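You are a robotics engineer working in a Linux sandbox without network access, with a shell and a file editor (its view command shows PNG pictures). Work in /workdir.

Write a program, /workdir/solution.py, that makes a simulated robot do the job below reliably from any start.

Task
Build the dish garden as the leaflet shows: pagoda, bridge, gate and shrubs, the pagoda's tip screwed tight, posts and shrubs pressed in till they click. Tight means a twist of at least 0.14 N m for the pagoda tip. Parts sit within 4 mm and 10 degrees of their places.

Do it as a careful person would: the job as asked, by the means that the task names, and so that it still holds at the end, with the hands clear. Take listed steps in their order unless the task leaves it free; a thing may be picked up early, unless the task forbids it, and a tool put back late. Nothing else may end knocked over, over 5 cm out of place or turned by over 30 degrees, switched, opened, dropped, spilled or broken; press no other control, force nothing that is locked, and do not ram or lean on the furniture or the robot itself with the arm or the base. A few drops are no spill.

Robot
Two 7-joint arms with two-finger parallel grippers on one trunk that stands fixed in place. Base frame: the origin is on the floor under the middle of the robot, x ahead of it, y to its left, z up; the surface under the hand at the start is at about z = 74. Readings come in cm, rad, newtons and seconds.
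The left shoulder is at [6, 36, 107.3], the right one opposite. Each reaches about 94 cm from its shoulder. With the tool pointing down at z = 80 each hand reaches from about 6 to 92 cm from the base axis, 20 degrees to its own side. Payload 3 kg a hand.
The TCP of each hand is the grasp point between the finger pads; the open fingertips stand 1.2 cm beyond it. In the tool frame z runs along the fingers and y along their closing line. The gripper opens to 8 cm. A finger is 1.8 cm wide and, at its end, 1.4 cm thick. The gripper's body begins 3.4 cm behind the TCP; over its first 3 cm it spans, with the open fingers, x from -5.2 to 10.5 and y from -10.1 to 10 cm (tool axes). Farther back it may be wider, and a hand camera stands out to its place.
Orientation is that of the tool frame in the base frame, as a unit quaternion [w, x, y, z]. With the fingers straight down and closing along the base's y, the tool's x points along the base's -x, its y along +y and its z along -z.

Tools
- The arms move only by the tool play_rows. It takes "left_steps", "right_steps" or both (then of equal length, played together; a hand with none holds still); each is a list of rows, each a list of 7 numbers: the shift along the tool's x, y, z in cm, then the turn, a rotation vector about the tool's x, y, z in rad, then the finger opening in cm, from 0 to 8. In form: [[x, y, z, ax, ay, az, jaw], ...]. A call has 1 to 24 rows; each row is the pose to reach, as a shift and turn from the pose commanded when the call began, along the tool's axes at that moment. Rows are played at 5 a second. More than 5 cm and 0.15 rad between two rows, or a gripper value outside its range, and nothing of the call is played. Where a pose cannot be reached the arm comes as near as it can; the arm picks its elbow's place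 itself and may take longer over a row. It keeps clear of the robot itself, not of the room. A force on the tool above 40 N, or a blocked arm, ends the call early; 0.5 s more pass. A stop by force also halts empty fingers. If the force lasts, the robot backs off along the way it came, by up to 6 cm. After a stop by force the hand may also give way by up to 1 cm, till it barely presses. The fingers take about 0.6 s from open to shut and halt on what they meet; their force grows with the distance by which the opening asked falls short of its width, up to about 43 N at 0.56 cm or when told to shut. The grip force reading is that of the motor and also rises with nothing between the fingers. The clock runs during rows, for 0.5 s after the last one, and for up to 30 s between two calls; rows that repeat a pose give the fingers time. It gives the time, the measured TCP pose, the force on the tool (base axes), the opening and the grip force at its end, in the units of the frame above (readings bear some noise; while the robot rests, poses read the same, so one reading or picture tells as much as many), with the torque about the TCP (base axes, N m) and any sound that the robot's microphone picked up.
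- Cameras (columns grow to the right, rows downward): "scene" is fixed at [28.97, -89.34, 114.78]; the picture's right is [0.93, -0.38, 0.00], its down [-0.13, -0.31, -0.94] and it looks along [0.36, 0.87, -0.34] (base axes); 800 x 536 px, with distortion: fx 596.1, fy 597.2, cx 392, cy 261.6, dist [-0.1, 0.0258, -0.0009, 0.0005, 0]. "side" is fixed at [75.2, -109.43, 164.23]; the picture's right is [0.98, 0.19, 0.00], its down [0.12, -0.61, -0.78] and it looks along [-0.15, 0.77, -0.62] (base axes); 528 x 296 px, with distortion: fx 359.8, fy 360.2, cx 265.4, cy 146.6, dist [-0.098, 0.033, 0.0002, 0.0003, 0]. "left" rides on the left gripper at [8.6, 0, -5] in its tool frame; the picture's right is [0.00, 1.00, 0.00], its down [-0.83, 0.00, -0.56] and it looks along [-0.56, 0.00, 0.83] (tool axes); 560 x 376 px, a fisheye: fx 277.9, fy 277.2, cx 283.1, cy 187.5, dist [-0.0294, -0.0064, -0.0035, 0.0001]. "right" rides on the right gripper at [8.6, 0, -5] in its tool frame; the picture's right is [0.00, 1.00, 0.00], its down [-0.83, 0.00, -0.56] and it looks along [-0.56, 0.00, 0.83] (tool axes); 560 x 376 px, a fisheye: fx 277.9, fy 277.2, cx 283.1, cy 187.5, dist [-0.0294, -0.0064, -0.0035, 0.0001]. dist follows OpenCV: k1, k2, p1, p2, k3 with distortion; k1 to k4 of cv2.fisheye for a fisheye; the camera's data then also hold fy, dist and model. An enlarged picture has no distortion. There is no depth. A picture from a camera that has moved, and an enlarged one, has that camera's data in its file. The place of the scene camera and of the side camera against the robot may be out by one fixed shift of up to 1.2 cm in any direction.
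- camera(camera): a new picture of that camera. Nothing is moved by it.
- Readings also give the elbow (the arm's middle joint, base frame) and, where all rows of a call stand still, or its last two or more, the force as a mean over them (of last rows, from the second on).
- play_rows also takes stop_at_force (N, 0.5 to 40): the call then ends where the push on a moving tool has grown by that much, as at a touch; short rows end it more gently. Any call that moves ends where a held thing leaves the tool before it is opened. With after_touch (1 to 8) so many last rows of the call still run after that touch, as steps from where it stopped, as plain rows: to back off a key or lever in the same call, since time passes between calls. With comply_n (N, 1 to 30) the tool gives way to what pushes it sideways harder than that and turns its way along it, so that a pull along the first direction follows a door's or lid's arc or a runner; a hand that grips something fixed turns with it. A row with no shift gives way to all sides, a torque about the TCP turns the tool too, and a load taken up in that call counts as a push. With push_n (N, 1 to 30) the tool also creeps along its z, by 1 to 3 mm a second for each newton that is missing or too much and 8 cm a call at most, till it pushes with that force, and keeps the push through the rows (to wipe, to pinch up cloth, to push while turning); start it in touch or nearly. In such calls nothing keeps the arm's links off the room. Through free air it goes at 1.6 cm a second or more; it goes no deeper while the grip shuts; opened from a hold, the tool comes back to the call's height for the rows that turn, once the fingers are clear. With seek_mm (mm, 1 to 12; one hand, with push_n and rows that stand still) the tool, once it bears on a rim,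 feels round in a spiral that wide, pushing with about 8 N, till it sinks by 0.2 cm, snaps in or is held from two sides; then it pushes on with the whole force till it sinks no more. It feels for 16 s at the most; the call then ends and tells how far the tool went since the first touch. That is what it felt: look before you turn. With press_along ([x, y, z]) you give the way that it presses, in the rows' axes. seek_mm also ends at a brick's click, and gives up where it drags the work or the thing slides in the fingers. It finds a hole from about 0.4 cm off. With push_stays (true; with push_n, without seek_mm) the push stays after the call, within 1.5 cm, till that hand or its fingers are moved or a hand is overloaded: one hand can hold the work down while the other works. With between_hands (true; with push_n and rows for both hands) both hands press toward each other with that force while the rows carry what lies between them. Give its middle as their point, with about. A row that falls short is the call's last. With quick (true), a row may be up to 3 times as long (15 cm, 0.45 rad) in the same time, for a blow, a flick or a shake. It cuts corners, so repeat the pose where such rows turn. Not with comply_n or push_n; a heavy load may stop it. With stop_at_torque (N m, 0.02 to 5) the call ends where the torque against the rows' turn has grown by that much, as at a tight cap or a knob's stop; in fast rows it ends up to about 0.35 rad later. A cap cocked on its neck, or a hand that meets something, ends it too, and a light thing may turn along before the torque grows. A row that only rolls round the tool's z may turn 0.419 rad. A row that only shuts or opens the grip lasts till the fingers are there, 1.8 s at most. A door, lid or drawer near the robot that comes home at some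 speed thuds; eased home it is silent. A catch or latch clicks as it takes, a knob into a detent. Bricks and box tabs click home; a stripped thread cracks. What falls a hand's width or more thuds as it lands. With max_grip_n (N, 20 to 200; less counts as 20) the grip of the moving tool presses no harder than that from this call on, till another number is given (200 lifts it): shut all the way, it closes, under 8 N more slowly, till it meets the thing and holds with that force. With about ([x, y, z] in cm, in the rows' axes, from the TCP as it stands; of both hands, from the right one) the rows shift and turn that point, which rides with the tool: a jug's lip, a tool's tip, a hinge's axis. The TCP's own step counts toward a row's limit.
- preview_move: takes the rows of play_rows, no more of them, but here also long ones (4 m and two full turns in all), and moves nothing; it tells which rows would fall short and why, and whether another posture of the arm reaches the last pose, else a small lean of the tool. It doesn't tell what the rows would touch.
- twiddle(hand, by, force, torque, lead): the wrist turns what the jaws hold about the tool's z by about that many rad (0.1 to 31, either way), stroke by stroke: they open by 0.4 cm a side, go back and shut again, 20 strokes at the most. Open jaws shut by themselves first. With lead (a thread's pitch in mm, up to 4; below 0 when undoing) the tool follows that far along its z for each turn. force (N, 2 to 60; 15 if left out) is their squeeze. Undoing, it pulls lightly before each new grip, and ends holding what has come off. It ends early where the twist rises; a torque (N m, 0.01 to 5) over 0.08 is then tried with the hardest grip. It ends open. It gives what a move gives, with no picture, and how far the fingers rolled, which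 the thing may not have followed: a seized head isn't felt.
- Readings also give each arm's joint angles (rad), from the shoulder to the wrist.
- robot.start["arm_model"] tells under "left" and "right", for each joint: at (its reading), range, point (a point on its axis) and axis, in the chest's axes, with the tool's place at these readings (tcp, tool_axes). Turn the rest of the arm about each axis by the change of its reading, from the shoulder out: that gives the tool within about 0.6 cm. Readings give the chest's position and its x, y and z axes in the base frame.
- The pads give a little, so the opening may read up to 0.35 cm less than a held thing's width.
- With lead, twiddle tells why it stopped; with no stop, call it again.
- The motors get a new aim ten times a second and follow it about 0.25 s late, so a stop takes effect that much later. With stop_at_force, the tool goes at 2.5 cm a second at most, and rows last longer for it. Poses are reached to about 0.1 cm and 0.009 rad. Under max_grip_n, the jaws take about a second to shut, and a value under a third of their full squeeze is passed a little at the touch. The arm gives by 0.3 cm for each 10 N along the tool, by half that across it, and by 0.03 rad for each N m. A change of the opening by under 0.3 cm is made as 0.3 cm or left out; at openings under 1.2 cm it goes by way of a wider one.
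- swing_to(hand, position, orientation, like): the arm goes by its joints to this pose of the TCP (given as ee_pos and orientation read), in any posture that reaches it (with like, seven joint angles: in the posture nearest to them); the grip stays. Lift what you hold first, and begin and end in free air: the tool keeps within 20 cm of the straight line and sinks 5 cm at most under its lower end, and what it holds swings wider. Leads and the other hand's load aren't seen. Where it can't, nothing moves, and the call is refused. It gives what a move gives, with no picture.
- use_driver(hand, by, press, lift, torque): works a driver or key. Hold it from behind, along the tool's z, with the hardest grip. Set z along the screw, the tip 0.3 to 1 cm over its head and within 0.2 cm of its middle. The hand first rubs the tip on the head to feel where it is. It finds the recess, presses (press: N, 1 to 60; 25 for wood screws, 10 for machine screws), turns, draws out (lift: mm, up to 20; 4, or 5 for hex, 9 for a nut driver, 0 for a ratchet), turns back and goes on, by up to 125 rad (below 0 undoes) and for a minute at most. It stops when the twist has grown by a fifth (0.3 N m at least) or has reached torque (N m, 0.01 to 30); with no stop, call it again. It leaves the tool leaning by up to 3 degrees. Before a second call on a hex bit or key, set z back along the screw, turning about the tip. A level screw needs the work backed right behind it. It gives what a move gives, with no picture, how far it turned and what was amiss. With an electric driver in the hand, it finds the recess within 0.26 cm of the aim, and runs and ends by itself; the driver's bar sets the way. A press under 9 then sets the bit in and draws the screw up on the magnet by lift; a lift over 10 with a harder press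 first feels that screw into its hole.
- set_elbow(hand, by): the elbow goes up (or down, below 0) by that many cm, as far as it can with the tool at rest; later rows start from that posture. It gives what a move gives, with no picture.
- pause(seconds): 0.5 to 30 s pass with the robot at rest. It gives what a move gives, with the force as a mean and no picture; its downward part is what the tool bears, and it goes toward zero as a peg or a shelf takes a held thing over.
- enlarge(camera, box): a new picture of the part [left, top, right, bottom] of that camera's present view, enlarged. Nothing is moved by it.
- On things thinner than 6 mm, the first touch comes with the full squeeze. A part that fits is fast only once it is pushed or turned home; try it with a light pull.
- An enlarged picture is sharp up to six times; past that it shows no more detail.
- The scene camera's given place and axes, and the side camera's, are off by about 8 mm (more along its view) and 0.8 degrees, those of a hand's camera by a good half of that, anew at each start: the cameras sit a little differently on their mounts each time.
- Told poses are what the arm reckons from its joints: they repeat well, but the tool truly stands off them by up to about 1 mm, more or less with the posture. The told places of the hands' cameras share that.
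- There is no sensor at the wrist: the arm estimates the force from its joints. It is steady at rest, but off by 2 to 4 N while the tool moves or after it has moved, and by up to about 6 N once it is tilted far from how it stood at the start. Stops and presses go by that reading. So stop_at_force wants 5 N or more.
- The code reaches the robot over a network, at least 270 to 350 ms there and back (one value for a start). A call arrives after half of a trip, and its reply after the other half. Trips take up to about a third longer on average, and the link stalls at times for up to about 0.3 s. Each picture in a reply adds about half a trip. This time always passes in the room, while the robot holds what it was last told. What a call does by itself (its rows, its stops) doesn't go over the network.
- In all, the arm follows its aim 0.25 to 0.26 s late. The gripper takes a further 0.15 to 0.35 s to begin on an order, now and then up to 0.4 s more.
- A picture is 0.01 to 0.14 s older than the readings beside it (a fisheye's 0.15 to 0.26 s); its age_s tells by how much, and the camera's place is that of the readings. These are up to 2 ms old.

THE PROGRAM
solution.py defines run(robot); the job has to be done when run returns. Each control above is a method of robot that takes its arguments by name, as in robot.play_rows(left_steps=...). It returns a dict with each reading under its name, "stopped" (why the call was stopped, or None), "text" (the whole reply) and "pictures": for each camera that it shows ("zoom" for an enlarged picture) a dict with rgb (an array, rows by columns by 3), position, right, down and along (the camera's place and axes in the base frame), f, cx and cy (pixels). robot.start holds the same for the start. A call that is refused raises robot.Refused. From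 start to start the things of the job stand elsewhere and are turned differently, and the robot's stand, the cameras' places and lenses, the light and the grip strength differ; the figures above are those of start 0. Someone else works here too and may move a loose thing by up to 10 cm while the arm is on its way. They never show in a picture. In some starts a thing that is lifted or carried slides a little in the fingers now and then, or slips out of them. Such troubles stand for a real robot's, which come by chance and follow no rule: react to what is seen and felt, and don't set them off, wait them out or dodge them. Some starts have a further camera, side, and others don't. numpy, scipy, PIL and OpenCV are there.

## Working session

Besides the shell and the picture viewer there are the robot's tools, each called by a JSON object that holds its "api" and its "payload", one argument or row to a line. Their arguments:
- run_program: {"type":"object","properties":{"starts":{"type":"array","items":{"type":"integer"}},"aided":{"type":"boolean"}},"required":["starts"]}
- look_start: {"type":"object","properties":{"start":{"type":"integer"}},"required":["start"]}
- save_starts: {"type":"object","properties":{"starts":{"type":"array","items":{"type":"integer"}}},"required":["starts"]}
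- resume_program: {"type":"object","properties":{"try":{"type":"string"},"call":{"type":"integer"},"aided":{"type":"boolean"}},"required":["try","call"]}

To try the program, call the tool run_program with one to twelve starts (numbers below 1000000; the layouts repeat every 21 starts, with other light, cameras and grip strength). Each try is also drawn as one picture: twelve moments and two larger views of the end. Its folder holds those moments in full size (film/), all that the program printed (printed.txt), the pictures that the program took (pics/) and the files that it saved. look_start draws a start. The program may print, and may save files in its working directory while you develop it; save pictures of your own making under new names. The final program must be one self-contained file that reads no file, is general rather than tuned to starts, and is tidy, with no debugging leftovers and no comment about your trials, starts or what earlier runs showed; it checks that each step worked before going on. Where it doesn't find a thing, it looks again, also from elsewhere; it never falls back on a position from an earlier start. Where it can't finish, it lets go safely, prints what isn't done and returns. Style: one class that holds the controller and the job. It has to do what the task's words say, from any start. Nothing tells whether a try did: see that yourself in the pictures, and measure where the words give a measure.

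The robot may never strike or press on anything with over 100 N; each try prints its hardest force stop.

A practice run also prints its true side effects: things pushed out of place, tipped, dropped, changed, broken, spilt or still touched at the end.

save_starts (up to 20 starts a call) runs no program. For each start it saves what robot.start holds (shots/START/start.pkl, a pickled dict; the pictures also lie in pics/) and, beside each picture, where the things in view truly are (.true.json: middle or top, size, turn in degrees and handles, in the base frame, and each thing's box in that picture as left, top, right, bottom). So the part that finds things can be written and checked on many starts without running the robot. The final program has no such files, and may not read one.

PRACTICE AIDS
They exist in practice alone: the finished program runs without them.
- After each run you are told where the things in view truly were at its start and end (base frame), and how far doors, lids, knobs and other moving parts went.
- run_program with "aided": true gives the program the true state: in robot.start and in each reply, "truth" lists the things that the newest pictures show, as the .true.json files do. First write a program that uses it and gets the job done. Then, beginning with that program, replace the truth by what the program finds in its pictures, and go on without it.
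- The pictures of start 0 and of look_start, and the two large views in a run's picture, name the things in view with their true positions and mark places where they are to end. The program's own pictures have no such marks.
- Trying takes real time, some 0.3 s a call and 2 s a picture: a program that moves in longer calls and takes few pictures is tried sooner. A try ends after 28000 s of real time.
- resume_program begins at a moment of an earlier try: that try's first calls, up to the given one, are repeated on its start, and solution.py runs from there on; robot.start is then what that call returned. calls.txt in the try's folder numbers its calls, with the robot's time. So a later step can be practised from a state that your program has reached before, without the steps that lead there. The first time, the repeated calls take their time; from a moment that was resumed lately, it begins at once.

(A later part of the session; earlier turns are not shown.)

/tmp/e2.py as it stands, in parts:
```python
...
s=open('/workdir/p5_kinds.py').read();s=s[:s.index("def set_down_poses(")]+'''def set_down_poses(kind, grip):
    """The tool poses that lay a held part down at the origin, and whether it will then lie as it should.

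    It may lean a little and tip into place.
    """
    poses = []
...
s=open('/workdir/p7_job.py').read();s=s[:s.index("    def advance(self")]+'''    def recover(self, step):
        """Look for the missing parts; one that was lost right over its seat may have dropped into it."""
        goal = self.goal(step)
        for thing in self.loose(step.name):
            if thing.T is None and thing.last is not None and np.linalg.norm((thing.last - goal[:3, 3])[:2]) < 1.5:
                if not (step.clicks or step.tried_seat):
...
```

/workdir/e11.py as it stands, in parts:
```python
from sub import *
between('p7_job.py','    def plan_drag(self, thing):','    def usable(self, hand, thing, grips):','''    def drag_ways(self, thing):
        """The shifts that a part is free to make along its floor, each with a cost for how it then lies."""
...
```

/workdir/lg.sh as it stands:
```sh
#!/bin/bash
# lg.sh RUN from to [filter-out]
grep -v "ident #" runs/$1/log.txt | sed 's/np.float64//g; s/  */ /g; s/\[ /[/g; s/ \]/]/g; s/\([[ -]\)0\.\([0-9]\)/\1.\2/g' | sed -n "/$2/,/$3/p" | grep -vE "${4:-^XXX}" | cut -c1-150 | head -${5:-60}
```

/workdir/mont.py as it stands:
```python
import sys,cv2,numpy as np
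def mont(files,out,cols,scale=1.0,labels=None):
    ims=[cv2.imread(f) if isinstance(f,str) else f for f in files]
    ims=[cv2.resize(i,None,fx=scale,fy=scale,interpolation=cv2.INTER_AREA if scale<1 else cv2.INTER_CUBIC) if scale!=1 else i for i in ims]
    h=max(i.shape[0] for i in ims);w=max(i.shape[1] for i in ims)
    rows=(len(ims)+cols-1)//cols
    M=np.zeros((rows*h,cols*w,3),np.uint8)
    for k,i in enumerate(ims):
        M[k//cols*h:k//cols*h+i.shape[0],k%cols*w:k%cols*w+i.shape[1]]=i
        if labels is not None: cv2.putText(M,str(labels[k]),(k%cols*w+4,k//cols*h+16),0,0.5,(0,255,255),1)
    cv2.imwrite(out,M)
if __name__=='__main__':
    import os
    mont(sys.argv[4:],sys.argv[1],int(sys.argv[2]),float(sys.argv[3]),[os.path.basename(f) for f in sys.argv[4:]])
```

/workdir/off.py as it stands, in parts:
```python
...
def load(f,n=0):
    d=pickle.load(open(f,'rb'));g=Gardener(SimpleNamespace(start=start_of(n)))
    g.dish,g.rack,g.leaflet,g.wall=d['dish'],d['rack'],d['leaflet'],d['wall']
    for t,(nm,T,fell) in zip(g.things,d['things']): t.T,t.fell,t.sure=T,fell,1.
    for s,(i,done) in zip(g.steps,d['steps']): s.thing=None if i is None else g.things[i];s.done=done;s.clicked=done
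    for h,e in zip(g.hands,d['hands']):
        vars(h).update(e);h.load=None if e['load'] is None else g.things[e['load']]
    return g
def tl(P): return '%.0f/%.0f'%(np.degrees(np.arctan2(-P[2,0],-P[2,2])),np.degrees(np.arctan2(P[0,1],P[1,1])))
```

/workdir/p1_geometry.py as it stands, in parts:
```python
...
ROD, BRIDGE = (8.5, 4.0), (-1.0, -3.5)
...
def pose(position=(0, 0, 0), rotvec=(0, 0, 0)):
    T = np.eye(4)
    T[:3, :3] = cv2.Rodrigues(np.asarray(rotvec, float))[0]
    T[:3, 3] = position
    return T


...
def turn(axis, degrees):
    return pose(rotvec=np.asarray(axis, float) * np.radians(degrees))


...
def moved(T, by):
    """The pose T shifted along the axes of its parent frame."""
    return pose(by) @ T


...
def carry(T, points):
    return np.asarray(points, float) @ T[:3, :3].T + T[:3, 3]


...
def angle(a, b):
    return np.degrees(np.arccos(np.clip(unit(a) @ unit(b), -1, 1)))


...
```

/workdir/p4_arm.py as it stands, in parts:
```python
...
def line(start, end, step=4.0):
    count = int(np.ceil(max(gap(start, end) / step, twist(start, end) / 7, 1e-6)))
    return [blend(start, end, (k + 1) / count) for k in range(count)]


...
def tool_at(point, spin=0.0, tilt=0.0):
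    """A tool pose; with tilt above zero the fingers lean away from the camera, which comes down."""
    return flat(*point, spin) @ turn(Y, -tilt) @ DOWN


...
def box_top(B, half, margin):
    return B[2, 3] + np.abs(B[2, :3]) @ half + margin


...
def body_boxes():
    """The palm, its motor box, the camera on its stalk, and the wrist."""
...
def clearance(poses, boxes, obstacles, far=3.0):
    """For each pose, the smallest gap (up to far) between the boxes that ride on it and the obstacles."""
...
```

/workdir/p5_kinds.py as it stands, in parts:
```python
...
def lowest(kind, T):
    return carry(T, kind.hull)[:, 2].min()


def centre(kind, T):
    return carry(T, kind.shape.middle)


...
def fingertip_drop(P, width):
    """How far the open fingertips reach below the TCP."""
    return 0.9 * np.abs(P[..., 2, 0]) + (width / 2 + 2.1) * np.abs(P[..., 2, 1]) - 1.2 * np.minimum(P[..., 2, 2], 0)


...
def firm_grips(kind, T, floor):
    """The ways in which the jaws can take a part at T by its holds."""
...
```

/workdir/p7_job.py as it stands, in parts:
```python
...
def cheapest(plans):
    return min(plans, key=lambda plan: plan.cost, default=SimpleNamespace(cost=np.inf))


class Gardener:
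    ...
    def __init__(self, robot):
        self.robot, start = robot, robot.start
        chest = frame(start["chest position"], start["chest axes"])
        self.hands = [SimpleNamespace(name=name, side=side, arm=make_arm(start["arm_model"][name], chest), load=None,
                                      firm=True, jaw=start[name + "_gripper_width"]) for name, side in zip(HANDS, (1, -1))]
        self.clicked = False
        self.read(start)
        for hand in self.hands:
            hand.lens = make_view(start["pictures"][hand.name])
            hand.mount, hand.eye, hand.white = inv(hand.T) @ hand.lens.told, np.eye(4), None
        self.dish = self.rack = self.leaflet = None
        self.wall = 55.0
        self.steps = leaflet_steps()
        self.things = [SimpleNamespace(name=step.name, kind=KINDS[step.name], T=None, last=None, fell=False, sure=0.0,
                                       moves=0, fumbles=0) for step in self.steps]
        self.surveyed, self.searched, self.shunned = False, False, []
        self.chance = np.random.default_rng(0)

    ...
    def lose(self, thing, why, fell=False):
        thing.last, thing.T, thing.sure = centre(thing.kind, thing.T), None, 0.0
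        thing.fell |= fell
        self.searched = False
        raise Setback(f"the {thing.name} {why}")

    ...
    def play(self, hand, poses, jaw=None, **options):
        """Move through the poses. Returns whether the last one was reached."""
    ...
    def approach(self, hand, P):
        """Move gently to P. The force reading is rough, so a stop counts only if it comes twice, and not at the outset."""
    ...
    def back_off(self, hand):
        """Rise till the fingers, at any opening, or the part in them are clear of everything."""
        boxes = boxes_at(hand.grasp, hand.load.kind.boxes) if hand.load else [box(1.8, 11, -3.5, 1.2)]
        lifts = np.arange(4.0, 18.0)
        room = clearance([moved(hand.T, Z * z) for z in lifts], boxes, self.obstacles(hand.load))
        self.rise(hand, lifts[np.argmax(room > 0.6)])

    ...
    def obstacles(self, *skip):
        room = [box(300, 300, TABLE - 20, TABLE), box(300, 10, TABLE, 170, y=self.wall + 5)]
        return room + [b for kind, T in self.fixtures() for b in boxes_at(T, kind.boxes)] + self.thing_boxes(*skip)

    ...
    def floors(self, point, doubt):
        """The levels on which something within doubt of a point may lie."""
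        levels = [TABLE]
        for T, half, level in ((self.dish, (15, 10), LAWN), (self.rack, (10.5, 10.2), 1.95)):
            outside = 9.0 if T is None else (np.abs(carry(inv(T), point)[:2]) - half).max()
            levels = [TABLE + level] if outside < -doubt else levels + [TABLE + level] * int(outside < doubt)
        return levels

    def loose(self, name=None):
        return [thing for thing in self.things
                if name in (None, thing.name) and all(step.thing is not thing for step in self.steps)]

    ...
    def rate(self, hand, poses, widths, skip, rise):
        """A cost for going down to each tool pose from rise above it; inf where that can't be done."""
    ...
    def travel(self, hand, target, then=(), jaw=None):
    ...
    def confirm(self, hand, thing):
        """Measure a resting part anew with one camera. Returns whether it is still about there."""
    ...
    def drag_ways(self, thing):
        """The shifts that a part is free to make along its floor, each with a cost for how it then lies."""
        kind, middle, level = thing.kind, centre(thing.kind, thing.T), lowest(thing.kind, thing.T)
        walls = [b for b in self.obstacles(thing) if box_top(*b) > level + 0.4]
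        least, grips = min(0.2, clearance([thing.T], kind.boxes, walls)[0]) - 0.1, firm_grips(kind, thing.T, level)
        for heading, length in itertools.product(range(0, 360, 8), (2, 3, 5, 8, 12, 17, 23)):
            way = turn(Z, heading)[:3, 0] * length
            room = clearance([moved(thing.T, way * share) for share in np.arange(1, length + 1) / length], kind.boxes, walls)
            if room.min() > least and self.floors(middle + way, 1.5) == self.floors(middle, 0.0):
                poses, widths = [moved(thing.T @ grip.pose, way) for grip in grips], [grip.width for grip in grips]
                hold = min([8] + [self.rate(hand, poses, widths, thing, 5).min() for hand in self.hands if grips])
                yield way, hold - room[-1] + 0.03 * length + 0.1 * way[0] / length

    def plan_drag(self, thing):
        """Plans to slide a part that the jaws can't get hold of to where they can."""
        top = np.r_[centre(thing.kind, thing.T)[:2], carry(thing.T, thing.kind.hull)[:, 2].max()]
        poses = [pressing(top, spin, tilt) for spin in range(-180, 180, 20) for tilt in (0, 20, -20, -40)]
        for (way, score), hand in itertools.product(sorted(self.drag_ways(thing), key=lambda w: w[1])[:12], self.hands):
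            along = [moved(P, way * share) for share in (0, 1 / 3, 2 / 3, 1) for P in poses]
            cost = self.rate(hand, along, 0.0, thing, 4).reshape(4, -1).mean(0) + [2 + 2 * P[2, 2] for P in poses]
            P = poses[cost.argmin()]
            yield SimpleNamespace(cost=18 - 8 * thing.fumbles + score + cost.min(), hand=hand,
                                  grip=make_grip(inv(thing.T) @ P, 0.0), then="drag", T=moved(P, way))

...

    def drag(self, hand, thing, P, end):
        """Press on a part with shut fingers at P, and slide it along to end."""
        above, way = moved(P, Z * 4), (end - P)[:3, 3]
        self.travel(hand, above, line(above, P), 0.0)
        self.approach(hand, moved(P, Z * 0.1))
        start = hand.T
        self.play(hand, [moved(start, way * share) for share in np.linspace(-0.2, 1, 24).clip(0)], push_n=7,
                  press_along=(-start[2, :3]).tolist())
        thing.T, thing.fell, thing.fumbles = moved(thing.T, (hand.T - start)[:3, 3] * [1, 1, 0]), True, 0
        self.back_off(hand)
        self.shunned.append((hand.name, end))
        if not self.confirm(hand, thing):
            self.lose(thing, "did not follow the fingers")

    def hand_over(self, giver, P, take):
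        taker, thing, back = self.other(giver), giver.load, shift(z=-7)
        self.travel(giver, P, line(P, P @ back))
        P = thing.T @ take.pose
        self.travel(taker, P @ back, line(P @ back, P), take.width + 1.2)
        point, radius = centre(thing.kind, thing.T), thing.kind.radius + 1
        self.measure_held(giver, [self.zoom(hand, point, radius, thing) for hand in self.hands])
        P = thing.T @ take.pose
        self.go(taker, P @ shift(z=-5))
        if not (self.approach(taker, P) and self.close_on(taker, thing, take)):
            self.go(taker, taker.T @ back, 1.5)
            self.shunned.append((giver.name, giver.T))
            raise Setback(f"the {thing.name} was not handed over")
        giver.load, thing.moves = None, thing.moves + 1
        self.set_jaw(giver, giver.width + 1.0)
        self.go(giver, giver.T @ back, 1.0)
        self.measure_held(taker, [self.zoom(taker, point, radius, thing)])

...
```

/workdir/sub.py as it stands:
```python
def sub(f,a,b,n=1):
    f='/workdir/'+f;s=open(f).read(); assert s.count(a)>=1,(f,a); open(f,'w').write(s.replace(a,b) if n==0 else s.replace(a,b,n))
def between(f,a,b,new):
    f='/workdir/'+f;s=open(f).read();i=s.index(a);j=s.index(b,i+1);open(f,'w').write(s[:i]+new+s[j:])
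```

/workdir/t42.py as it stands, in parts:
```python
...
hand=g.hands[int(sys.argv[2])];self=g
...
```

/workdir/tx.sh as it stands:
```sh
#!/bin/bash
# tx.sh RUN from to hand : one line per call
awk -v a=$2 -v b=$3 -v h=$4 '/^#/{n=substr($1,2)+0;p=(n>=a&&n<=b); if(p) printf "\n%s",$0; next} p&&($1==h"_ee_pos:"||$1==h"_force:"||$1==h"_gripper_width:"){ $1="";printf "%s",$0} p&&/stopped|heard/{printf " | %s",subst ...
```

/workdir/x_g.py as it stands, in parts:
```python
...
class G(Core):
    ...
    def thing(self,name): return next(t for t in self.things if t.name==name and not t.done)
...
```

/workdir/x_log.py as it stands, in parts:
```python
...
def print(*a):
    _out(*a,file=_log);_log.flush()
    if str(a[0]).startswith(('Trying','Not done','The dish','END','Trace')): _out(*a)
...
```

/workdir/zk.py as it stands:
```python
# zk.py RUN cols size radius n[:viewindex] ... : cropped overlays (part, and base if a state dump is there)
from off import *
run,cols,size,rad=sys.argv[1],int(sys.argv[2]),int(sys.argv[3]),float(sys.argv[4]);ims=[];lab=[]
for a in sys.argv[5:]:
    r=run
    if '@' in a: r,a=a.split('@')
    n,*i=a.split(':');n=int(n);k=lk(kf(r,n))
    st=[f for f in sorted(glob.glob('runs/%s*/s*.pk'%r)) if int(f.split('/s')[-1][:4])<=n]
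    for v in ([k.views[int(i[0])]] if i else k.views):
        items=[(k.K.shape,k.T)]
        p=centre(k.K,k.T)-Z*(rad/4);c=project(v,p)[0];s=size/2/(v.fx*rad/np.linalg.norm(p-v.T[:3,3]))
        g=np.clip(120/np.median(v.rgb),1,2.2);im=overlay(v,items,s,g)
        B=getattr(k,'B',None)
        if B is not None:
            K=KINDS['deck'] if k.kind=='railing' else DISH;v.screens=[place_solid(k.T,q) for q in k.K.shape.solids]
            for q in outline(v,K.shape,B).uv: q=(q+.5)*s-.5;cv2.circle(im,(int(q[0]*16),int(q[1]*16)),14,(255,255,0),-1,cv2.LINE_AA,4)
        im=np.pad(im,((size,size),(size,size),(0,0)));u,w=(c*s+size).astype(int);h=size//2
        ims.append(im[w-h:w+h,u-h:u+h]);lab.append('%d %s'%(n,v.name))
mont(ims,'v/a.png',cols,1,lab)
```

View /workdir/v/b.png

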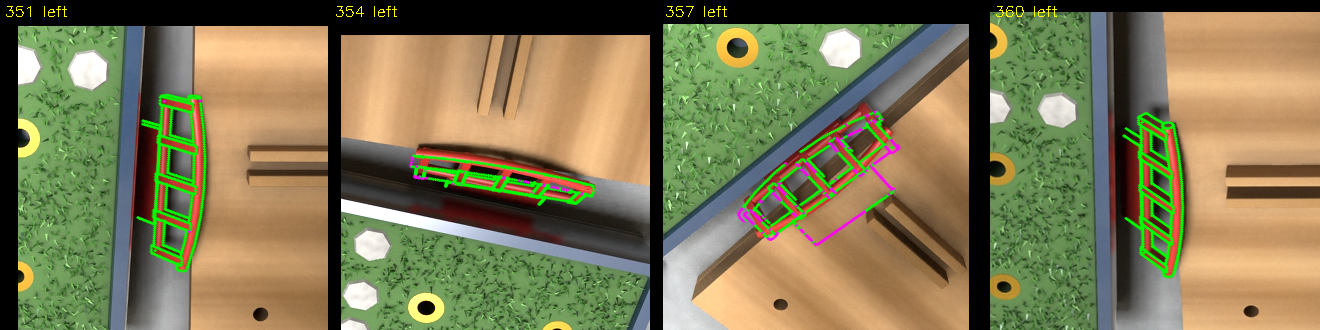

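```bash
cd /workdir && sed -n 1,200p p4_arm.py | grep -n -A14 "def body_boxes\|def finger_boxes"; cat off.py; cat > t62.py <<'E'
from off import *
g=load('runs/052_start162/s0379_adv.pk')
th=[t for t in g.loose('railing')][0];h=g.hands[0]
print([(t.name,None if t.T is None else t.T[:3,3]) for t in g.loose()])
for sp in (100,-100,80,-80):
  P=tool_at((75.2,10.85,78.28),sp,0)
  print(sp,tl(P),P[:3,0],clearance([moved(P,np.array([-23,1.6,0])*s) for s in np.linspace(0,1,13)],body_boxes(),g.obstacles(th),3))
E
python3 t62.py
```

```text
136:def finger_boxes(jaw):
137-    return [part for side in (-1, 1) for part in (
138-        box(1.3, 1.25, -1.4, 0.85, y=side * (jaw / 2 + 0.72), margin=0.25),
139-        box(1.6, 2.2, -3.5, -1.8, y=side * (jaw / 2 + 1.3), margin=0.25))]
140-
141-
142:def body_boxes():
143-    """The palm, its motor box, the camera on its stalk, and the wrist."""
144-    camera = shift(9.1, 0, -8.0) @ turn(Y, 45)
145-    return [box(3.6, 19.3, -6.0, -3.9, margin=0.5), box(5.2, 19.1, -11.5, -6.2, margin=0.7),
146-            box(2.2, 6.0, -9.2, -5.3, x=-4.1, margin=0.3), *boxes_at(camera, [box(3.1, 3.1, -1.55, 1.55, margin=0.2)]),
147-            box(5.0, 1.0, -11.0, -9.6, x=5.0, margin=0.4), box(5.0, 3.0, -15.0, -12.0, x=5.0, margin=1.5),
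148-            box(0.0, 0.0, -25.0, -14.0, margin=5.0)]
149-
150-
151-FOREARM = [box(0.0, 7.0, 0.0, 0.0, y=3.5, margin=5.4), box(0.0, 4.0, -21.0, 0.0, y=6.0, margin=5.0),
152-           box(0.0, 0.0, -34.0, -21.0, margin=5.8)]
153-
154-
155-def forearm_poses(arm, joints):
156-    _, axes, points = forward(arm, joints)
from dev import *
import time
def start_of(n): return pickle.load(open('/workdir/shots/%d/start.pkl'%n,'rb'))
def load(f,n=0):
    d=pickle.load(open(f,'rb'));g=Gardener(SimpleNamespace(start=start_of(n)))
    g.dish,g.rack,g.leaflet,g.wall=d['dish'],d['rack'],d['leaflet'],d['wall']
    for t,(nm,T,fell) in zip(g.things,d['things']): t.T,t.fell,t.sure=T,fell,1.
    for s,(i,done) in zip(g.steps,d['steps']): s.thing=None if i is None else g.things[i];s.done=done;s.clicked=done
    for h,e in zip(g.hands,d['hands']):
        vars(h).update(e);h.load=None if e['load'] is None else g.things[e['load']]
    return g
def tl(P): return '%.0f/%.0f'%(np.degrees(np.arctan2(-P[2,0],-P[2,2])),np.degrees(np.arctan2(P[0,1],P[1,1])))
[('railing', array([75.069,  9.311, 74.199])), ('red shrub', array([57.839, 31.855, 75.893])), ('green shrub', array([92.44 , 34.537, 75.893])), ('green shrub', array([92.369, 19.98 , 75.893])), ('post', array([67.502, 20.496, 75.947])), ('post', array([67.496, 26.534, 75.947])), ('lintel', array([54.969, 21.045, 74.   ]))]
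100 0/-100 [ 0.174 -0.985 -0.   ] [3.    3.    2.73  2.926 2.616 2.29  2.361 3.    2.959 2.776 3.    3.    3.   ]
-100 0/100 [ 0.174  0.985 -0.   ] [3.    3.    3.    1.546 0.211 0.211 0.367 2.15  3.    3.    3.    3.    3.   ]
80 0/-80 [-0.174 -0.985 -0.   ] [2.987 2.844 2.721 2.555 2.599 2.8   3.    3.    3.    3.    3.    3.    3.   ]
-80 0/80 [-0.174  0.985 -0.   ] [3.    2.204 0.418 0.211 0.211 1.485 3.    3.    2.959 2.776 3.    3.    3.   ]
```

```bash
cd /workdir && grep -E "^==|Trying|DROP|drop" runs/052_start165/log.txt | sed 's/np.float64//g; s/  */ /g' | cut -c1-140 | tail -12; n=$(grep "DROP.*railing" runs/052_start165/log.txt | tail -1 | awk '{print $2}'); ./lg.sh 052_start165 "DROP $n" "can't be found" "" 40;  grep "ident #" runs/052_start165/log.txt | tail -5
```

```text
Trying again: the railing slipped out of the fingers.
== #418 t1137 railing plan 15.46 left w0.0 0/60 drag 0/60 [81.11 28.69 77.61] 37.1s
== #418 t1137 railing plan 0.57 left w0.5 15/90 seat 15/88 0.4s
== #444 t1198 railing plan 15.43 left w0.0 0/-20 drag 0/-20 [81.11 28.69 77.61] 33.6s
== #449 t1228 railing plan 7.07 left w4.1 28/103 hand over 77/130 [53.53 1.51 93.3 ] 22.3s
 DROP #469 railing [65.56 4.6 83.56]
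Trying again: the railing slipped out of the fingers.
Trying again: the railing is not in its place.
Trying again: the railing can't be found.
Trying again: the railing can't be found.
Trying again: the railing can't be found.
Trying again: the railing can't be found.
 DROP #469 railing [65.56 4.6 83.56]
 TRUTH #471 bridge railing [67. 6. 79.7] 101.0 91
 LOSE #471 railing [65.59 4.61 83.54]
Trying again: the railing slipped out of the fingers.
 reg l .19 [-.01 .07 -.14] | r .59 [-.03 -0. -0.] ang 81
 check #473 False ev .07 fill .40 .66 [.11 .13 0.] 1.6
 withdraw right 1
 reg l .29 [-.07 -.01 -.07] | r .16 [-.16 -.14 -.12] ang 92
 check #479 False ev .03 fill .64 [.03 -.28 .29] 7.8
 reg l .31 [-.04 -.07 .03] | r .17 [-.16 -.13 -.12] ang 110
 check #482 False ev .02 fill .53 [.08 -.69 .64] 15.6
 reg l .26 [-.02 -.05 -.05] | r .19 [-.15 -.13 -.11] ang 59
 check #485 False ev .00 fill .60 .31 [.03 -.02 0.] 1.0
 LOSE #485 railing [66.15 4.86 80.26]
Trying again: the railing is not in its place.
 confirm #487 railing .13 d [-.43 -.51 0.] .3
 confirm #487 railing .12 d [-.59 -.47 -0.] 1.3
 reident railing .00
 confirm #488 railing .13 d [-.43 .68 0.] .2
 confirm #488 railing .13 d [-.59 .53 0.] .1
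 reident railing .00
 withdraw left 1
 withdraw right 1
 find_parts #520 [('railing', False)]
Trying again: the railing can't be found.
    ident #830 post 0.53 [67.42 36.61 80.42] tilt 1
    ident #833 post 0.50 [67.19 29.82 80.42] tilt 1
    ident #834 post 0.52 [67.17 35.61 80.42] tilt 2
    ident #837 post 0.50 [66.98 36.03 80.42] tilt 1
    ident #838 post 0.53 [67.01 30.25 80.42] tilt 1
```

```bash
cd /workdir && ./lg.sh 052_start171 "^==" "can't be found" "" 60;  grep "ident #" runs/052_start171/log.txt | tail -8
```

```text
== #59 t114 plinth plan 10.86 right w6.5 31/-35 rest 31/-150 [68.41 -42.2 75.69] ROUGH 9.8s
 confirm #61 plinth .96 d [.11 .02 0.] .1
 TRUTH #65 pagoda plinth [91.5 -28.5 79.7] -115.0 0
 held #66 True r .69 w 6.49 d(tool) [.08 -.07 -.18] [-.09 .02 -.08]
 plan 4.48 right w6.5 31/-34 rest 31/-150 [68.22 -42.17 75.61] ROUGH 1.3s
 TRUTH #67 pagoda plinth [68. -42. 79.7] .0 0
 TRUTH #69 pagoda plinth [68. -42.1 76.4] .0 0
 TRUTH #71 pagoda plinth [68.1 -42.1 75.7] -1.0 0
 confirm #73 plinth .71 d [-.23 .1 0.] .1
 reident plinth .58 [67.8 -41.92 75.7] tilt 0
 LOSE #73 plinth [67.84 -41.94 75.71]
Trying again: the plinth may not lie as it was put down.
 find_parts #77 []
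== #77 t172 plinth plan 2.31 right w3.6 -42/1 seat -42/2 1.0s
 confirm #80 plinth .97 d [.03 -.02 0.] .0
 held #85 True r .65 w 3.57 d(tool) [0. .03 -.02] [-.03 -.12 -.02]
 plan 2.08 right w3.6 -42/1 seat -42/2 .0s
 TRUTH #86 pagoda plinth [54.1 -9.1 81.2] -2.0 0
 DROP #86 plinth [54.09 -9.04 81.23]
 TRUTH #87 pagoda plinth [55.4 -15.6 75.7] -24.0 180
 TRUTH #87 small roof [51.8 -20.1 74.8] -64.0 0
 LOSE #88 plinth [54.13 -9.09 81.24]
Trying again: the plinth slipped out of the fingers.
 withdraw right 1
 withdraw left 1
 withdraw right 1
 find_parts #121 [('plinth', False)]
Trying again: the plinth can't be found.
    ident #471 large roof 0.97 [ 82.69 -40.24  75.05] tilt 0
    ident #472 tip 0.93 [ 73.74 -13.6   75.08] tilt 90
    ident #478 post 0.47 [70.31 37.38 80.42] tilt 1
    ident #491 post 0.52 [72.05 32.43 80.42] tilt 1
    ident #495 post 0.51 [71.62 31.34 80.42] tilt 2
    ident #499 post 0.54 [71.89 31.18 80.42] tilt 1
    ident #524 post 0.50 [72.1  32.05 80.42] tilt 1
    ident #531 post 0.48 [72.49 32.16 80.42] tilt 1
```

```bash
cd /workdir && ls runs/052_start171 | grep -E "^k0(08|09|1[0-2])"; sed -n '/LOSE #88/,/find_parts #121/p' runs/052_start171/log.txt | cut -c1-100; ls runs/052_start171/pics | sed -n 1,400p | grep png | grep -E "^(09|1[01])" | tr '\n' ' '; cat dev.py | head -40
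```

```text
k0080_conf.pk
k0085_held.pk
    LOSE #88 plinth [54.13 -9.09 81.24]
Trying again: the plinth slipped out of the fingers.
    withdraw right 1
    withdraw left 1
    withdraw right 1
  find_parts #121 [('plinth', False)]
093_zoom.png 097_right.png 098_zoom.png 102_zoom.png 108_zoom.png 114_right.png 117_left.png import pickle,glob,sys,os
for _f in sorted(glob.glob('/workdir/p[0-9]_*.py')): exec(compile(open(_f).read(),_f,'exec'))
from mont import mont
np.set_printoptions(suppress=True,linewidth=160,precision=3)
def lv(f,corr=np.eye(4)):
    z=pickle.load(open(f,'rb')); v=make_view(z,corr); v.z=z
    if 'pose' in z:
        v.tool=np.eye(4); v.tool[:3,3]=z['pose'][0]; v.tool[:3,:3]=z['pose'][1]
    return v
def overlay(view,items,s=1.0,gain=1.0):
    im=np.clip(view.rgb[:,:,::-1]*float(gain),0,255).astype(np.uint8)
    im=cv2.resize(im,None,fx=s,fy=s,interpolation=cv2.INTER_CUBIC)
    for m,T in items:
        e=find_edges(view,m,T,0.04)
        for i,p in enumerate(e.uv):
            q=(p+0.5)*s-0.5
            cv2.circle(im,(int(q[0]*16),int(q[1]*16)),14,(0,255,0) if e.found[i]>0.5 else (255,0,255),-1,cv2.LINE_AA,4)
    return im
def ortho(view,T,xr,yr,s):
    xs=np.arange(xr[0],xr[1],1/s);ys=np.arange(yr[1],yr[0],-1/s);A,B=np.meshgrid(xs,ys)
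    uv=project(view,carry(T,np.c_[A.ravel(),B.ravel(),0*A.ravel()])).reshape(*A.shape,2).astype(np.float32)
    return cv2.remap(np.ascontiguousarray(view.rgb[:,:,::-1]),uv,None,cv2.INTER_CUBIC)
def grid(im,xr,yr,s,st=1,gain=1):
    im=np.clip(im*float(gain),0,255).astype(np.uint8)
    for x in np.arange(np.ceil(xr[0]/st)*st,xr[1],st):
        u=int(round((x-xr[0])*s)); cv2.putText(im,'%g'%x,(u-6,im.shape[0]-4),0,0.4,(0,255,255),1)
        for y in np.arange(np.ceil(yr[0]/st)*st,yr[1],st):
            v=int(round((yr[1]-y)*s)); cv2.drawMarker(im,(u,v),(255,255,0),0,5,1)
            cv2.putText(im,'%g'%y,(0,v+4),0,0.4,(0,255,255),1)
    return im
def shapefit(groups,build,par,free,step=0.15,reach=0.2,spread=(2,2,.3,1,1,20),vs=(0.04,0.05),eye=None,quiet=False):
    """groups: list of [views,T]; joint fit of shape params, poses, per view offsets, optional hand-eye (view.hand index)"""
    par=dict(par); nf=len(free); views=[v for g in groups for v in g[0]]; ne=0 if eye is None else 6*len(eye)
    n=nf+6*len(groups)+6*len(views)+ne
    rad=np.repeat([1,np.pi/180],3)
    prior=np.r_[np.full(nf,1/0.3**2),np.tile(1/(np.array(spread)*rad+1e-6)**2,len(groups)),np.tile(1/(np.repeat(vs,3)*rad)**2,len(views)),np.tile(1/(np.repeat([.4,.4],3)*rad)**2,ne//6)]
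    tot=np.zeros(n)
    def pts(par,ref):
        out=[]
        for (e,_),(e0,_) in zip(build(**par),build(**ref)):
```

```bash
cd /workdir && python3 - <<'E'
from mont import mont
import cv2
fs=['093_zoom','097_right','098_zoom','102_zoom','114_right','117_left']
mont([cv2.resize(cv2.imread('runs/052_start171/pics/%s.png'%f),(480,322)) for f in fs],'v/a.png',3,1,fs)
E
grep -E "^#(8[89]|9[0-9]|1[01][0-9]) " runs/052_start171/text.txt | cut -c1-70 | tr '\n' ';'
```

```text
#88 play_rows {};#89 play_rows {};#90 camera {'camera': 'right'};#91 play_rows {};#92 play_rows {};#93 camera {'camera': 'left'};#94 play_rows {};#95 play_rows {};#96 camera {'camera': 'right'};#97 play_rows {};#98 play_rows {};#99 camera {'camera': 'left'};#100 play_rows {};#101 camera {'camera': 'right'};#102 play_rows {};#103 camera {'camera': 'left'};#104 play_rows {};#105 camera {'camera': 'right'};#106 play_rows {};#107 camera {'camera': 'left'};#108 play_rows {};#109 camera {'camera': 'right'};#110 play_rows {};#111 camera {'camera': 'left'};#112 play_rows {};#113 camera {'camera': 'right'};#114 play_rows {};#115 camera {'camera': 'left'};#116 play_rows {};#117 camera {'camera': 'right'};#118 play_rows {};#119 camera {'camera': 'left'};
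```

View /workdir/v/a.png

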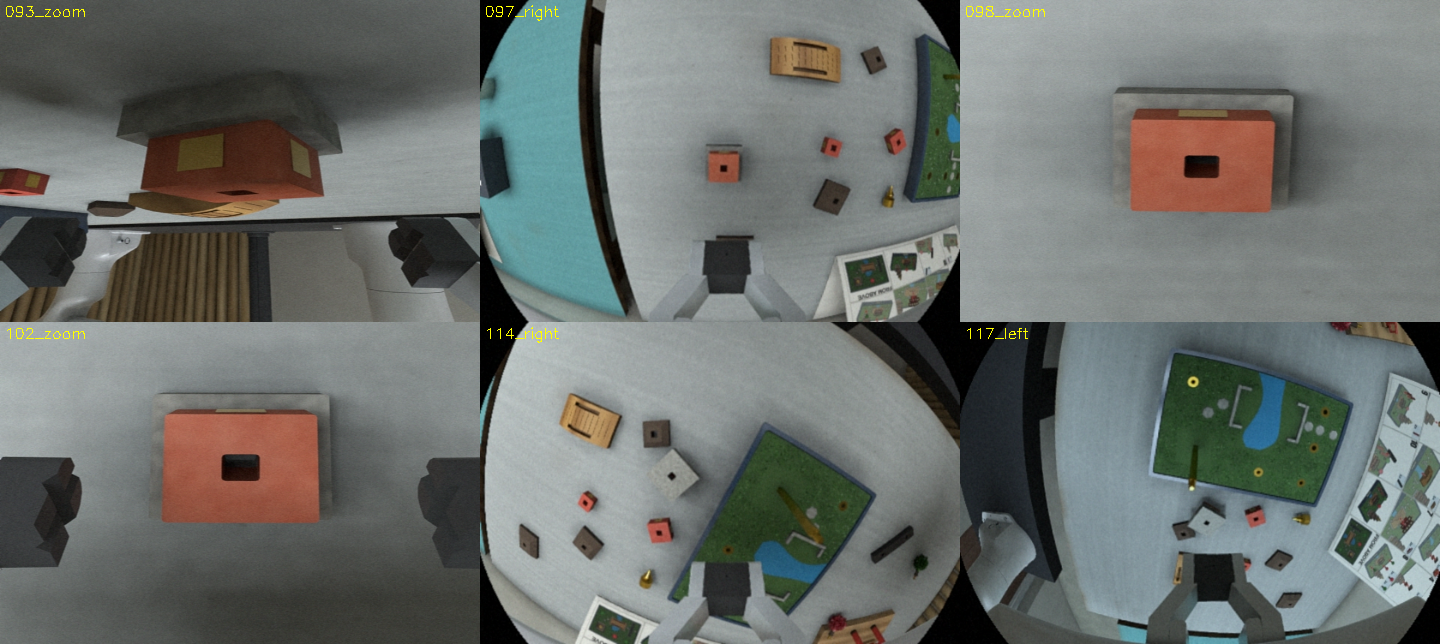

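```bash
cd /workdir && grep -E "^==|Trying|DROP|drop" runs/052_start179/log.txt | sed 's/np.float64//g; s/  */ /g' | cut -c1-140 | tail -22; grep -n "^LAWN\|LAWN =\|^TABLE" p*.py; grep -n -A12 "def plinth_shapes\|def deck_shapes" p2_shapes.py
```

```text
Trying again: the railing slipped out of the fingers.
== #527 t1220 railing plan 7.92 left w4.1 -28/-94 hand over 55/148 [52.62 1.53 94.78] 9.5s
Trying again: the railing was not caught.
== #540 t1267 railing plan 16.39 left w0.0 -40/-100 drag -40/-100 [79.02 13.48 79.79] 24.5s
== #546 t1302 railing plan 23.13 left w0.0 -20/-80 drag -20/-80 [79.54 12. 79.2 ] 17.6s
== #551 t1333 railing plan 23.30 left w0.0 0/160 drag 0/160 [79.52 12.38 78.96] 32.8s
== #557 t1366 railing plan 23.34 left w0.0 0/120 drag 0/120 [80.28 12.84 78.97] 39.5s
== #562 t1392 railing plan 16.83 left w0.0 0/140 drag 0/140 [82.67 13.33 78.97] 29.0s
== #567 t1417 railing plan 17.40 left w0.0 0/-60 drag 0/-60 [82.71 13.22 78.96] 28.3s
== #573 t1450 railing plan 17.13 left w0.0 20/100 drag 20/100 [83.02 13.21 79.38] 35.7s
== #579 t1494 railing plan 17.06 left w0.0 0/180 drag 0/180 [82.72 13.4 78.96] 29.4s
== #584 t1522 railing plan 17.92 left w0.0 -20/-80 drag -20/-80 [82.99 13.48 79.2 ] 25.6s
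== #590 t1559 railing plan 19.89 left w0.0 0/20 drag 0/20 [82.91 12.99 78.96] 9.6s
== #595 t1585 railing plan 23.51 left w0.0 0/140 drag 0/140 [78.87 12.77 78.96] 9.8s
== #601 t1614 railing plan 23.60 left w0.0 -40/-80 drag -40/-80 [78.99 12.47 79.26] 14.5s
== #607 t1646 railing plan 23.26 left w0.0 20/120 drag 20/120 [78.61 11.98 79.2 ] 8.9s
== #613 t1674 railing plan 23.33 left w0.0 -20/-60 drag -20/-60 [79.51 12.82 79.2 ] 10.3s
== #619 t1702 railing plan 19.80 left w0.0 -0/-160 drag 0/-160 [82.66 12.85 78.96] 15.4s
== #625 t1735 railing plan 24.01 left w0.0 0/160 drag 0/160 [82.67 13.34 78.96] 21.3s
== #630 t1763 railing plan 24.05 left w0.0 0/180 drag 0/180 [79.41 11.94 78.96] 14.2s
== #635 t1789 railing plan 17.63 left w0.0 -40/-80 drag -40/-80 [82.79 13.7 79.26] 17.4s
== #642 t1824 railing plan 19.29 left w0.0 0/120 drag 0/120 [82.66 13.24 78.96] 12.3s
p1_geometry.py:16:TABLE = 74.0
p1_geometry.py:19:LAWN, ROD_TOP = 3.3, 16.92
p5_kinds.py:79:LAWN_BORDER = model([drawn(oblong(28.5, 18.5, LAWN + 0.15))], 0.4)
81:def plinth_shapes():
82-    return [block(4.8, 4.8, 0, 1.4), drawn(oblong(0.88, 0.88, 0), -Z), *storey_shapes(3.6, 1.4, 3.4)]
83-
84-
85-def roof_shapes(width, ridge, height):
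86-    rings = [oblong(width, width, 0), oblong(width, width, 0.9), oblong(ridge, ridge, height)]
87-    return [loft(rings), drawn(oblong(0.88, 0.88, height)), drawn(oblong(0.88, 0.88, 0), -Z)]
88-
89-
90-def tip_shapes():
91-    return [lathe([(1.08, 0), (1.08, 1.3), (0.59, 1.6)], (0, 1)), drawn(circle(0.337, 0, sides=16), -Z),
92-            lathe([(0.59, 1.6), (0.77, 2.1), (0.286, 2.84), (0.097, 3.61)], (3,))]
93-
--
95:def deck_shapes():
96-    def top(x):
97-        return 2.4 - 1.32 * (x / 5) ** 2
98-    side = np.array([[-5, 0, 0], [5, 0, 0], *([x, 0, top(x)] for x in np.linspace(5, -5, 15))])
99-    span = np.linspace(-2.385, 2.385, 7)
100-    ends = [drawn([[x, -2.5, 0], [x, 2.5, 0], [x, 2.5, 1.08], [x, -2.5, 1.08]], X * np.sign(x)) for x in (-5, 5)]
101-    slots = [drawn([[x, y - 0.28, top(x)] for x in span] + [[x, y + 0.28, top(x)] for x in span[::-1]])
102-             for y in (-1.7, 1.7)]
103-    return [loft([side + [0, y, 0] for y in (2.5, -2.5)], round_=True), *ends, *slots]
104-
105-
106-def railing_shapes():
107-    def arch(x):
```

```bash
cd /workdir && grep -n "does not go in\|did not get to\|DROP.*railing" runs/052_start179/log.txt; grep "survey t" runs/052_start179/log.txt; ./lg.sh 052_start179 "== #527" "== #562" "" 50
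```

```text
135:Trying again: the left hand did not get to its place.
329:Trying again: the railing does not go in.
363:  DROP #519 railing [83.66 11.44 85.7 ]
survey t 57.5 dish [76.34 -1.05 98.03] rack [ 88.43  28.05 -90.69] leaflet [ 90.41  -7.77 -90.05] wall 59.5
== #527 t1220 railing plan 7.92 left w4.1 -28/-94 hand over 55/148 [52.62 1.53 94.78] 9.5s
 confirm #529 railing .98 d [-.02 .01 -0.] .8
 TRUTH #532 bridge railing [83.2 9.6 77.7] -62.0 95
 LOSE #534 railing [81.81 12.57 77.84]
Trying again: the railing was not caught.
 confirm #536 railing .10 d [-1.13 -.47 -0.] .2
 confirm #536 railing .10 d [-1.11 .02 -0.] .5
 reident railing .00
 confirm #537 railing .10 d [-.01 -.23 0.] .2
 confirm #537 railing .11 d [0. -.23 0.] .1
 reident railing .00
 find_parts #540 []
== #540 t1267 railing plan 16.39 left w0.0 -40/-100 drag -40/-100 [79.02 13.48 79.79] 24.5s
 TRUTH #544 bridge railing [81.3 10.6 77.6] -43.0 90
 confirm #546 railing .56 d [.54 -.69 -0.] 17.3
 confirm #546 railing .64 d [.51 -.65 -0.] 19.4
 reident railing .70 [81.23 10.66 77.53] tilt 90
== #546 t1302 railing plan 23.13 left w0.0 -20/-80 drag -20/-80 [79.54 12. 79.2] 17.6s
 TRUTH #549 bridge railing [80.4 10.6 77.4] -40.0 90
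 confirm #551 railing .95 d [.82 -.6 0.] 2.5
== #551 t1333 railing plan 23.30 left w0.0 0/160 drag 0/160 [79.52 12.38 78.96] 32.8s
 LAG #556 left [79.56 12.32 82.3] .80 .6 [.28 1.04 .05 1.08 -.06 1.02 -2.46]
 confirm #557 railing .96 d [.8 -1.01 -0.] 3.8
== #557 t1366 railing plan 23.34 left w0.0 0/120 drag 0/120 [80.28 12.84 78.97] 39.5s
 TRUTH #560 bridge railing [80.6 10.9 77.4] -32.0 90
 LAG #561 left [80.32 12.79 82.28] .86 .4 [.32 1.07 -.02 1.02 .02 1.04 -1.8]
 confirm #562 railing .99 d [.36 -1.15 0.] 3.9
== #562 t1392 railing plan 16.83 left w0.0 0/140 drag 0/140 [82.67 13.33 78.97] 29.0s
```

```bash
cd /workdir && ls runs/052_start179 | grep -E "^[ks]05[2-6]" | tr '\n' ' '; python3 zk.py 052_start179 4 340 10 529 540 551 562; ./tx.sh 052_start179 528 534 left
```

```text
k0523_conf.pk k0524_conf.pk k0527_id.pk k0529_conf.pk k0536_conf.pk k0537_conf.pk k0540_id.pk k0546_conf.pk k0551_conf.pk k0557_conf.pk k0562_conf.pk k0567_conf.pk s0521_adv.pk s0527_parts.pk s0534_adv.pk s0540_parts.pk s0546_adv.pk s0551_adv.pk s0557_adv.pk s0562_adv.pk s0567_adv.pk 
#528  {} [81.72, 13.63, 84.01] [2.4, -0.9, -1.4] 4.8
#529 enlarge {'camera': 'left', 'box': [177, 137, 398, 358]}
#530  {} [81.8, 13.8, 83.09] [1.8, 0.1, -1.4] 4.8
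#531  {'saf': 7} [81.86, 13.77, 79.18] [1.6, 0.0, 0.6] 4.8
#532  {'max_grip_n': 25} [81.79, 13.76, 79.07] [0.7, -0.8, -0.7] 0.0
#533  {} [81.83, 13.77, 79.18] [1.5, -0.9, 0.2] 4.83
#534  {} [81.8, 13.78, 83.09] [1.8, -2.2, -2.5] 4.85
```

View /workdir/v/a.png

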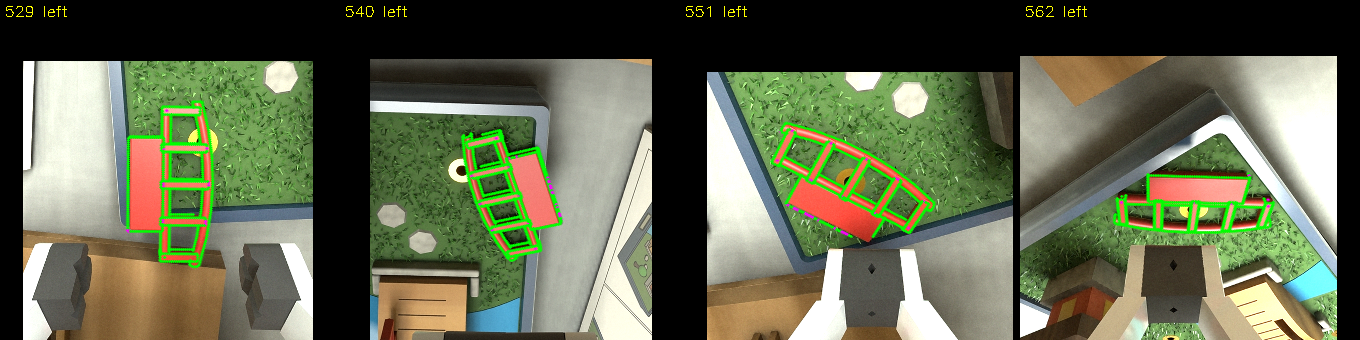

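```bash
cd /workdir && cat > e12.py <<'E'
from sub import *
f='p7_job.py'
sub(f,'''        walls = [b for b in self.obstacles(thing) if box_top(*b) > level + 0.4]''','''        walls = [b for b in self.obstacles(thing) if box_top(*b) > level + 0.2]''')
sub(f,'''                yield way, hold - room[-1] + 0.03 * length + 0.1 * way[0] / length''','''                tried = sum(angle(way, other) < 25 for other in thing.drags)
                yield way, hold - room[-1] + 0.03 * length + 0.1 * way[0] / length + 3 * tried''')
sub(f,'''moves=0, fumbles=0) for''','''moves=0, fumbles=0, drags=[]) for''')
sub(f,'''            cost = self.rate(hand, along, 0.0, thing, 4).reshape(4, -1).mean(0) + [2 + 2 * P[2, 2] for P in poses]
''','''            cost = self.rate(hand, along, 0.0, thing, 4).reshape(4, -1).mean(0) + [2 + 2 * P[2, 2] for P in poses]
            sunk = [moved(P, way * share - Z) for share in np.linspace(0, 1, 13) for P in poses]
            cost[clearance(sunk, body_boxes(), self.obstacles(thing), 1).reshape(13, -1).min(0) < 0.2] = np.inf
''')
between(f,'''    def drag(self, hand, thing, P, end):''','''    def hand_over(''','''    def drag(self, hand, thing, P, end):
        """Press on a part with shut fingers at P and slide it along to end, unless they sink onto what it lies on."""
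        above, way = moved(P, Z * 4), (end - P)[:3, 3]
        self.travel(hand, above, line(above, P), 0.0)
        self.approach(hand, moved(P, Z * 0.1))
        start, legs = hand.T, int(np.linalg.norm(way) / 4) + 1
        for _ in range(legs):
            self.play(hand, [moved(hand.T, way / legs * share) for share in np.linspace(-0.8, 1, 10).clip(0)], push_n=7,
                      press_along=(-start[2, :3]).tolist())
            tips = hand.T[2, 3] - fingertip_drop(hand.T, 0.0)
            sunk = P[2, 3] - hand.T[2, 3]
            if sunk > 1.2 or (sunk > 0.3 and min(abs(tips - level) for level in self.floors(hand.T[:3, 3], 1.5)) < 0.2):
                break
        thing.T, thing.fell, thing.fumbles = moved(thing.T, (hand.T - start)[:3, 3] * [1, 1, 0]), True, 0
        thing.drags.append(way)
        self.back_off(hand)
        if not self.confirm(hand, thing):
            self.lose(thing, "did not follow the fingers")

''')
E
cat sub.py; python3 e12.py; cat > t62.py <<'E'
from off import *
for d in sys.argv[1:]:
  g=load('runs/052_start%s_adv.pk'%d)
  th=[t for t in g.loose('railing')][0]
  print(centre(th.kind,th.T),lowest(th.kind,th.T))
  t0=time.time()
  for w,s in sorted(g.drag_ways(th),key=lambda w:w[1])[:5]: print(w,'%.2f'%s)
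  p=cheapest(g.plan_drag(th));print(p.cost,p.hand.name,tl(p.T),p.T[:3,3],time.time()-t0)
E
python3 t62.py 179/s0540 179/s0562 162/s0379
```

```text
def sub(f,a,b,n=1):
    f='/workdir/'+f;s=open(f).read(); assert s.count(a)>=1,(f,a); open(f,'w').write(s.replace(a,b) if n==0 else s.replace(a,b,n))
def between(f,a,b,new):
    f='/workdir/'+f;s=open(f).read();i=s.index(a);j=s.index(b,i+1);open(f,'w').write(s[:i]+new+s[j:])Traceback (most recent call last):
  File "/workdir/t62.py", line 3, in <module>
    g=load('runs/052_start%s_adv.pk'%d)
  File "/workdir/off.py", line 5, in load
    d=pickle.load(open(f,'rb'));g=Gardener(SimpleNamespace(start=start_of(n)))
                  ~~~~^^^^^^^^
FileNotFoundError: [Errno 2] No such file or directory: 'runs/052_start179/s0540_adv.pk'
```

```bash
cd /workdir && python3 t62.py 179/s0546 179/s0562 162/s0379
```

```text
[81.232 10.662 77.532] 77.29975009693622
[-2.649 -1.408  0.   ] 7.05
[-1.618 -1.176  0.   ] 7.07
[-1.439 -1.389  0.   ] 7.18
[-1.766 -0.939  0.   ] 7.31
[-2.819 -1.026  0.   ] 7.40
25.46641963563439 left -20/-80 [79.686  9.89  79.2  ] 9.149065017700195
[80.663 11.105 77.532] 77.29874454268499
[2.007 2.229 0.   ] 1.66
[-1.231 -1.576  0.   ] 6.73
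[-1.    -1.732  0.   ] 6.87
[-1.439 -1.389  0.   ] 6.89
[-0.749 -1.854  0.   ] 7.12
19.85591093363002 left -20/-80 [82.741 13.738 79.202] 9.891361713409424
[75.18  10.84  75.598] 74.00024622831448
[-22.944   1.604   0.   ] 5.59
[-16.959   1.186   0.   ] 6.77
23.83667227549554 left -20/100 [52.165 12.041 78.516] 1.1245553493499756
```

```bash
cd /workdir && sed -n 95,135p p4_arm.py; grep -n -A8 "def box_top\|^def box(" p*.py | head -30; cat > t63.py <<'E'
from off import *
g=load('runs/052_start179/s0562_adv.pk');th=g.loose('railing')[0];level=lowest(th.kind,th.T)
walls=[b for b in g.obstacles(th) if box_top(*b)>level+.2]
for s in np.linspace(-1,1,7): print(clearance([moved(th.T,np.array([2,2.2,0])*s)],th.kind.boxes,walls))
print(carry(g.dish,np.r_[ROD,0]),carry(g.dish,np.r_[BRIDGE,0]))
E
python3 t63.py
```

```text
def route(arm, start, end, ease=1.0):
    """Poses from start to end, with the wrist spinning the way round that its range allows.

    With ease under 1 the tool is upright midway, and leans only over that share of the way at each end.
    """
    (lean_a, spin_a), (lean_b, spin_b) = lean_and_spin(arm, start), lean_and_spin(arm, end)
    if twist(start, end) < 25:
        spin_b = spin_a + (spin_b - spin_a + 180) % 360 - 180
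    leaning = np.linalg.norm(lean_b - lean_a) if ease == 1 else max(map(np.linalg.norm, (lean_a, lean_b))) / ease
    count = int(np.ceil(max(gap(start, end) / 4, (leaning + abs(np.radians(spin_b - spin_a))) / 0.13, 1e-6)))
    return [pose(start[:3, 3] + (end[:3, 3] - start[:3, 3]) * s,
                 lean_a * max(0, 1 - s / ease) + lean_b * max(0, 1 - (1 - s) / ease))
            @ turn(Z, spin_a + (spin_b - spin_a) * s) @ DOWN for s in np.arange(1, count + 1) / count]


def tool_at(point, spin=0.0, tilt=0.0):
    """A tool pose; with tilt above zero the fingers lean away from the camera, which comes down."""
    return flat(*point, spin) @ turn(Y, -tilt) @ DOWN


# -------------------------------------------------------------------------------- clearance
# A box is a pose, three half sizes and a margin that is added all round.

def box(width, depth, low, high, x=0.0, y=0.0, margin=0.0):
    return shift(x, y, (low + high) / 2), np.array([width, depth, high - low]) / 2, margin


def boxes_at(T, boxes):
    return [(T @ B, half, margin) for B, half, margin in boxes]


def box_top(B, half, margin):
    return B[2, 3] + np.abs(B[2, :3]) @ half + margin


def box_solid(B, half, margin=0.0):
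    return place_solid(B, np.c_[np.r_[np.eye(3), -np.eye(3)], np.tile(half + margin, 2)])


p4_arm.py:120:def box(width, depth, low, high, x=0.0, y=0.0, margin=0.0):
p4_arm.py-121-    return shift(x, y, (low + high) / 2), np.array([width, depth, high - low]) / 2, margin
p4_arm.py-122-
p4_arm.py-123-
p4_arm.py-124-def boxes_at(T, boxes):
p4_arm.py-125-    return [(T @ B, half, margin) for B, half, margin in boxes]
p4_arm.py-126-
p4_arm.py-127-
p4_arm.py:128:def box_top(B, half, margin):
p4_arm.py-129-    return B[2, 3] + np.abs(B[2, :3]) @ half + margin
p4_arm.py-130-
p4_arm.py-131-
p4_arm.py-132-def box_solid(B, half, margin=0.0):
p4_arm.py-133-    return place_solid(B, np.c_[np.r_[np.eye(3), -np.eye(3)], np.tile(half + margin, 2)])
p4_arm.py-134-
p4_arm.py-135-
p4_arm.py-136-def finger_boxes(jaw):
[0.867]
[1.064]
[0.431]
[-0.202]
[-0.273]
[-0.273]
[-0.273]
[71.192  6.803 73.997] [79.946 -1.556 73.996]
```

```bash
cd /workdir && cat > t63.py <<'E'
from off import *
g=load('runs/052_start179/s0562_adv.pk');th=g.loose('railing')[0];level=lowest(th.kind,th.T);k=th.kind
for sh in ((0,0,0),(-1.2,-1.5,0),(-2.6,-1.4,0)):
  out=[]
  for a in range(-60,61,10):
    c=centre(k,th.T);T=moved(pose(c)@turn(Z,a)@pose(-c)@th.T,np.array(sh));G=firm_grips(k,T,level)
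    out.append(min(g.rate(h,[T@x.pose for x in G],[x.width for x in G],th,5).min() for h in g.hands))
  print(sh,np.round(out,1))
E
python3 t63.py
```

```text
(0, 0, 0) [1.7 2.  1.7 inf inf inf inf inf inf inf inf inf inf]
(-1.2, -1.5, 0) [0.2 0.4 1.2 inf inf inf 7.9 7.9 7.9 6.  1.1 7.1 inf]
(-2.6, -1.4, 0) [0.2 0.4 1.4 inf inf inf inf 7.9 7.9 7.9 inf inf inf]
```

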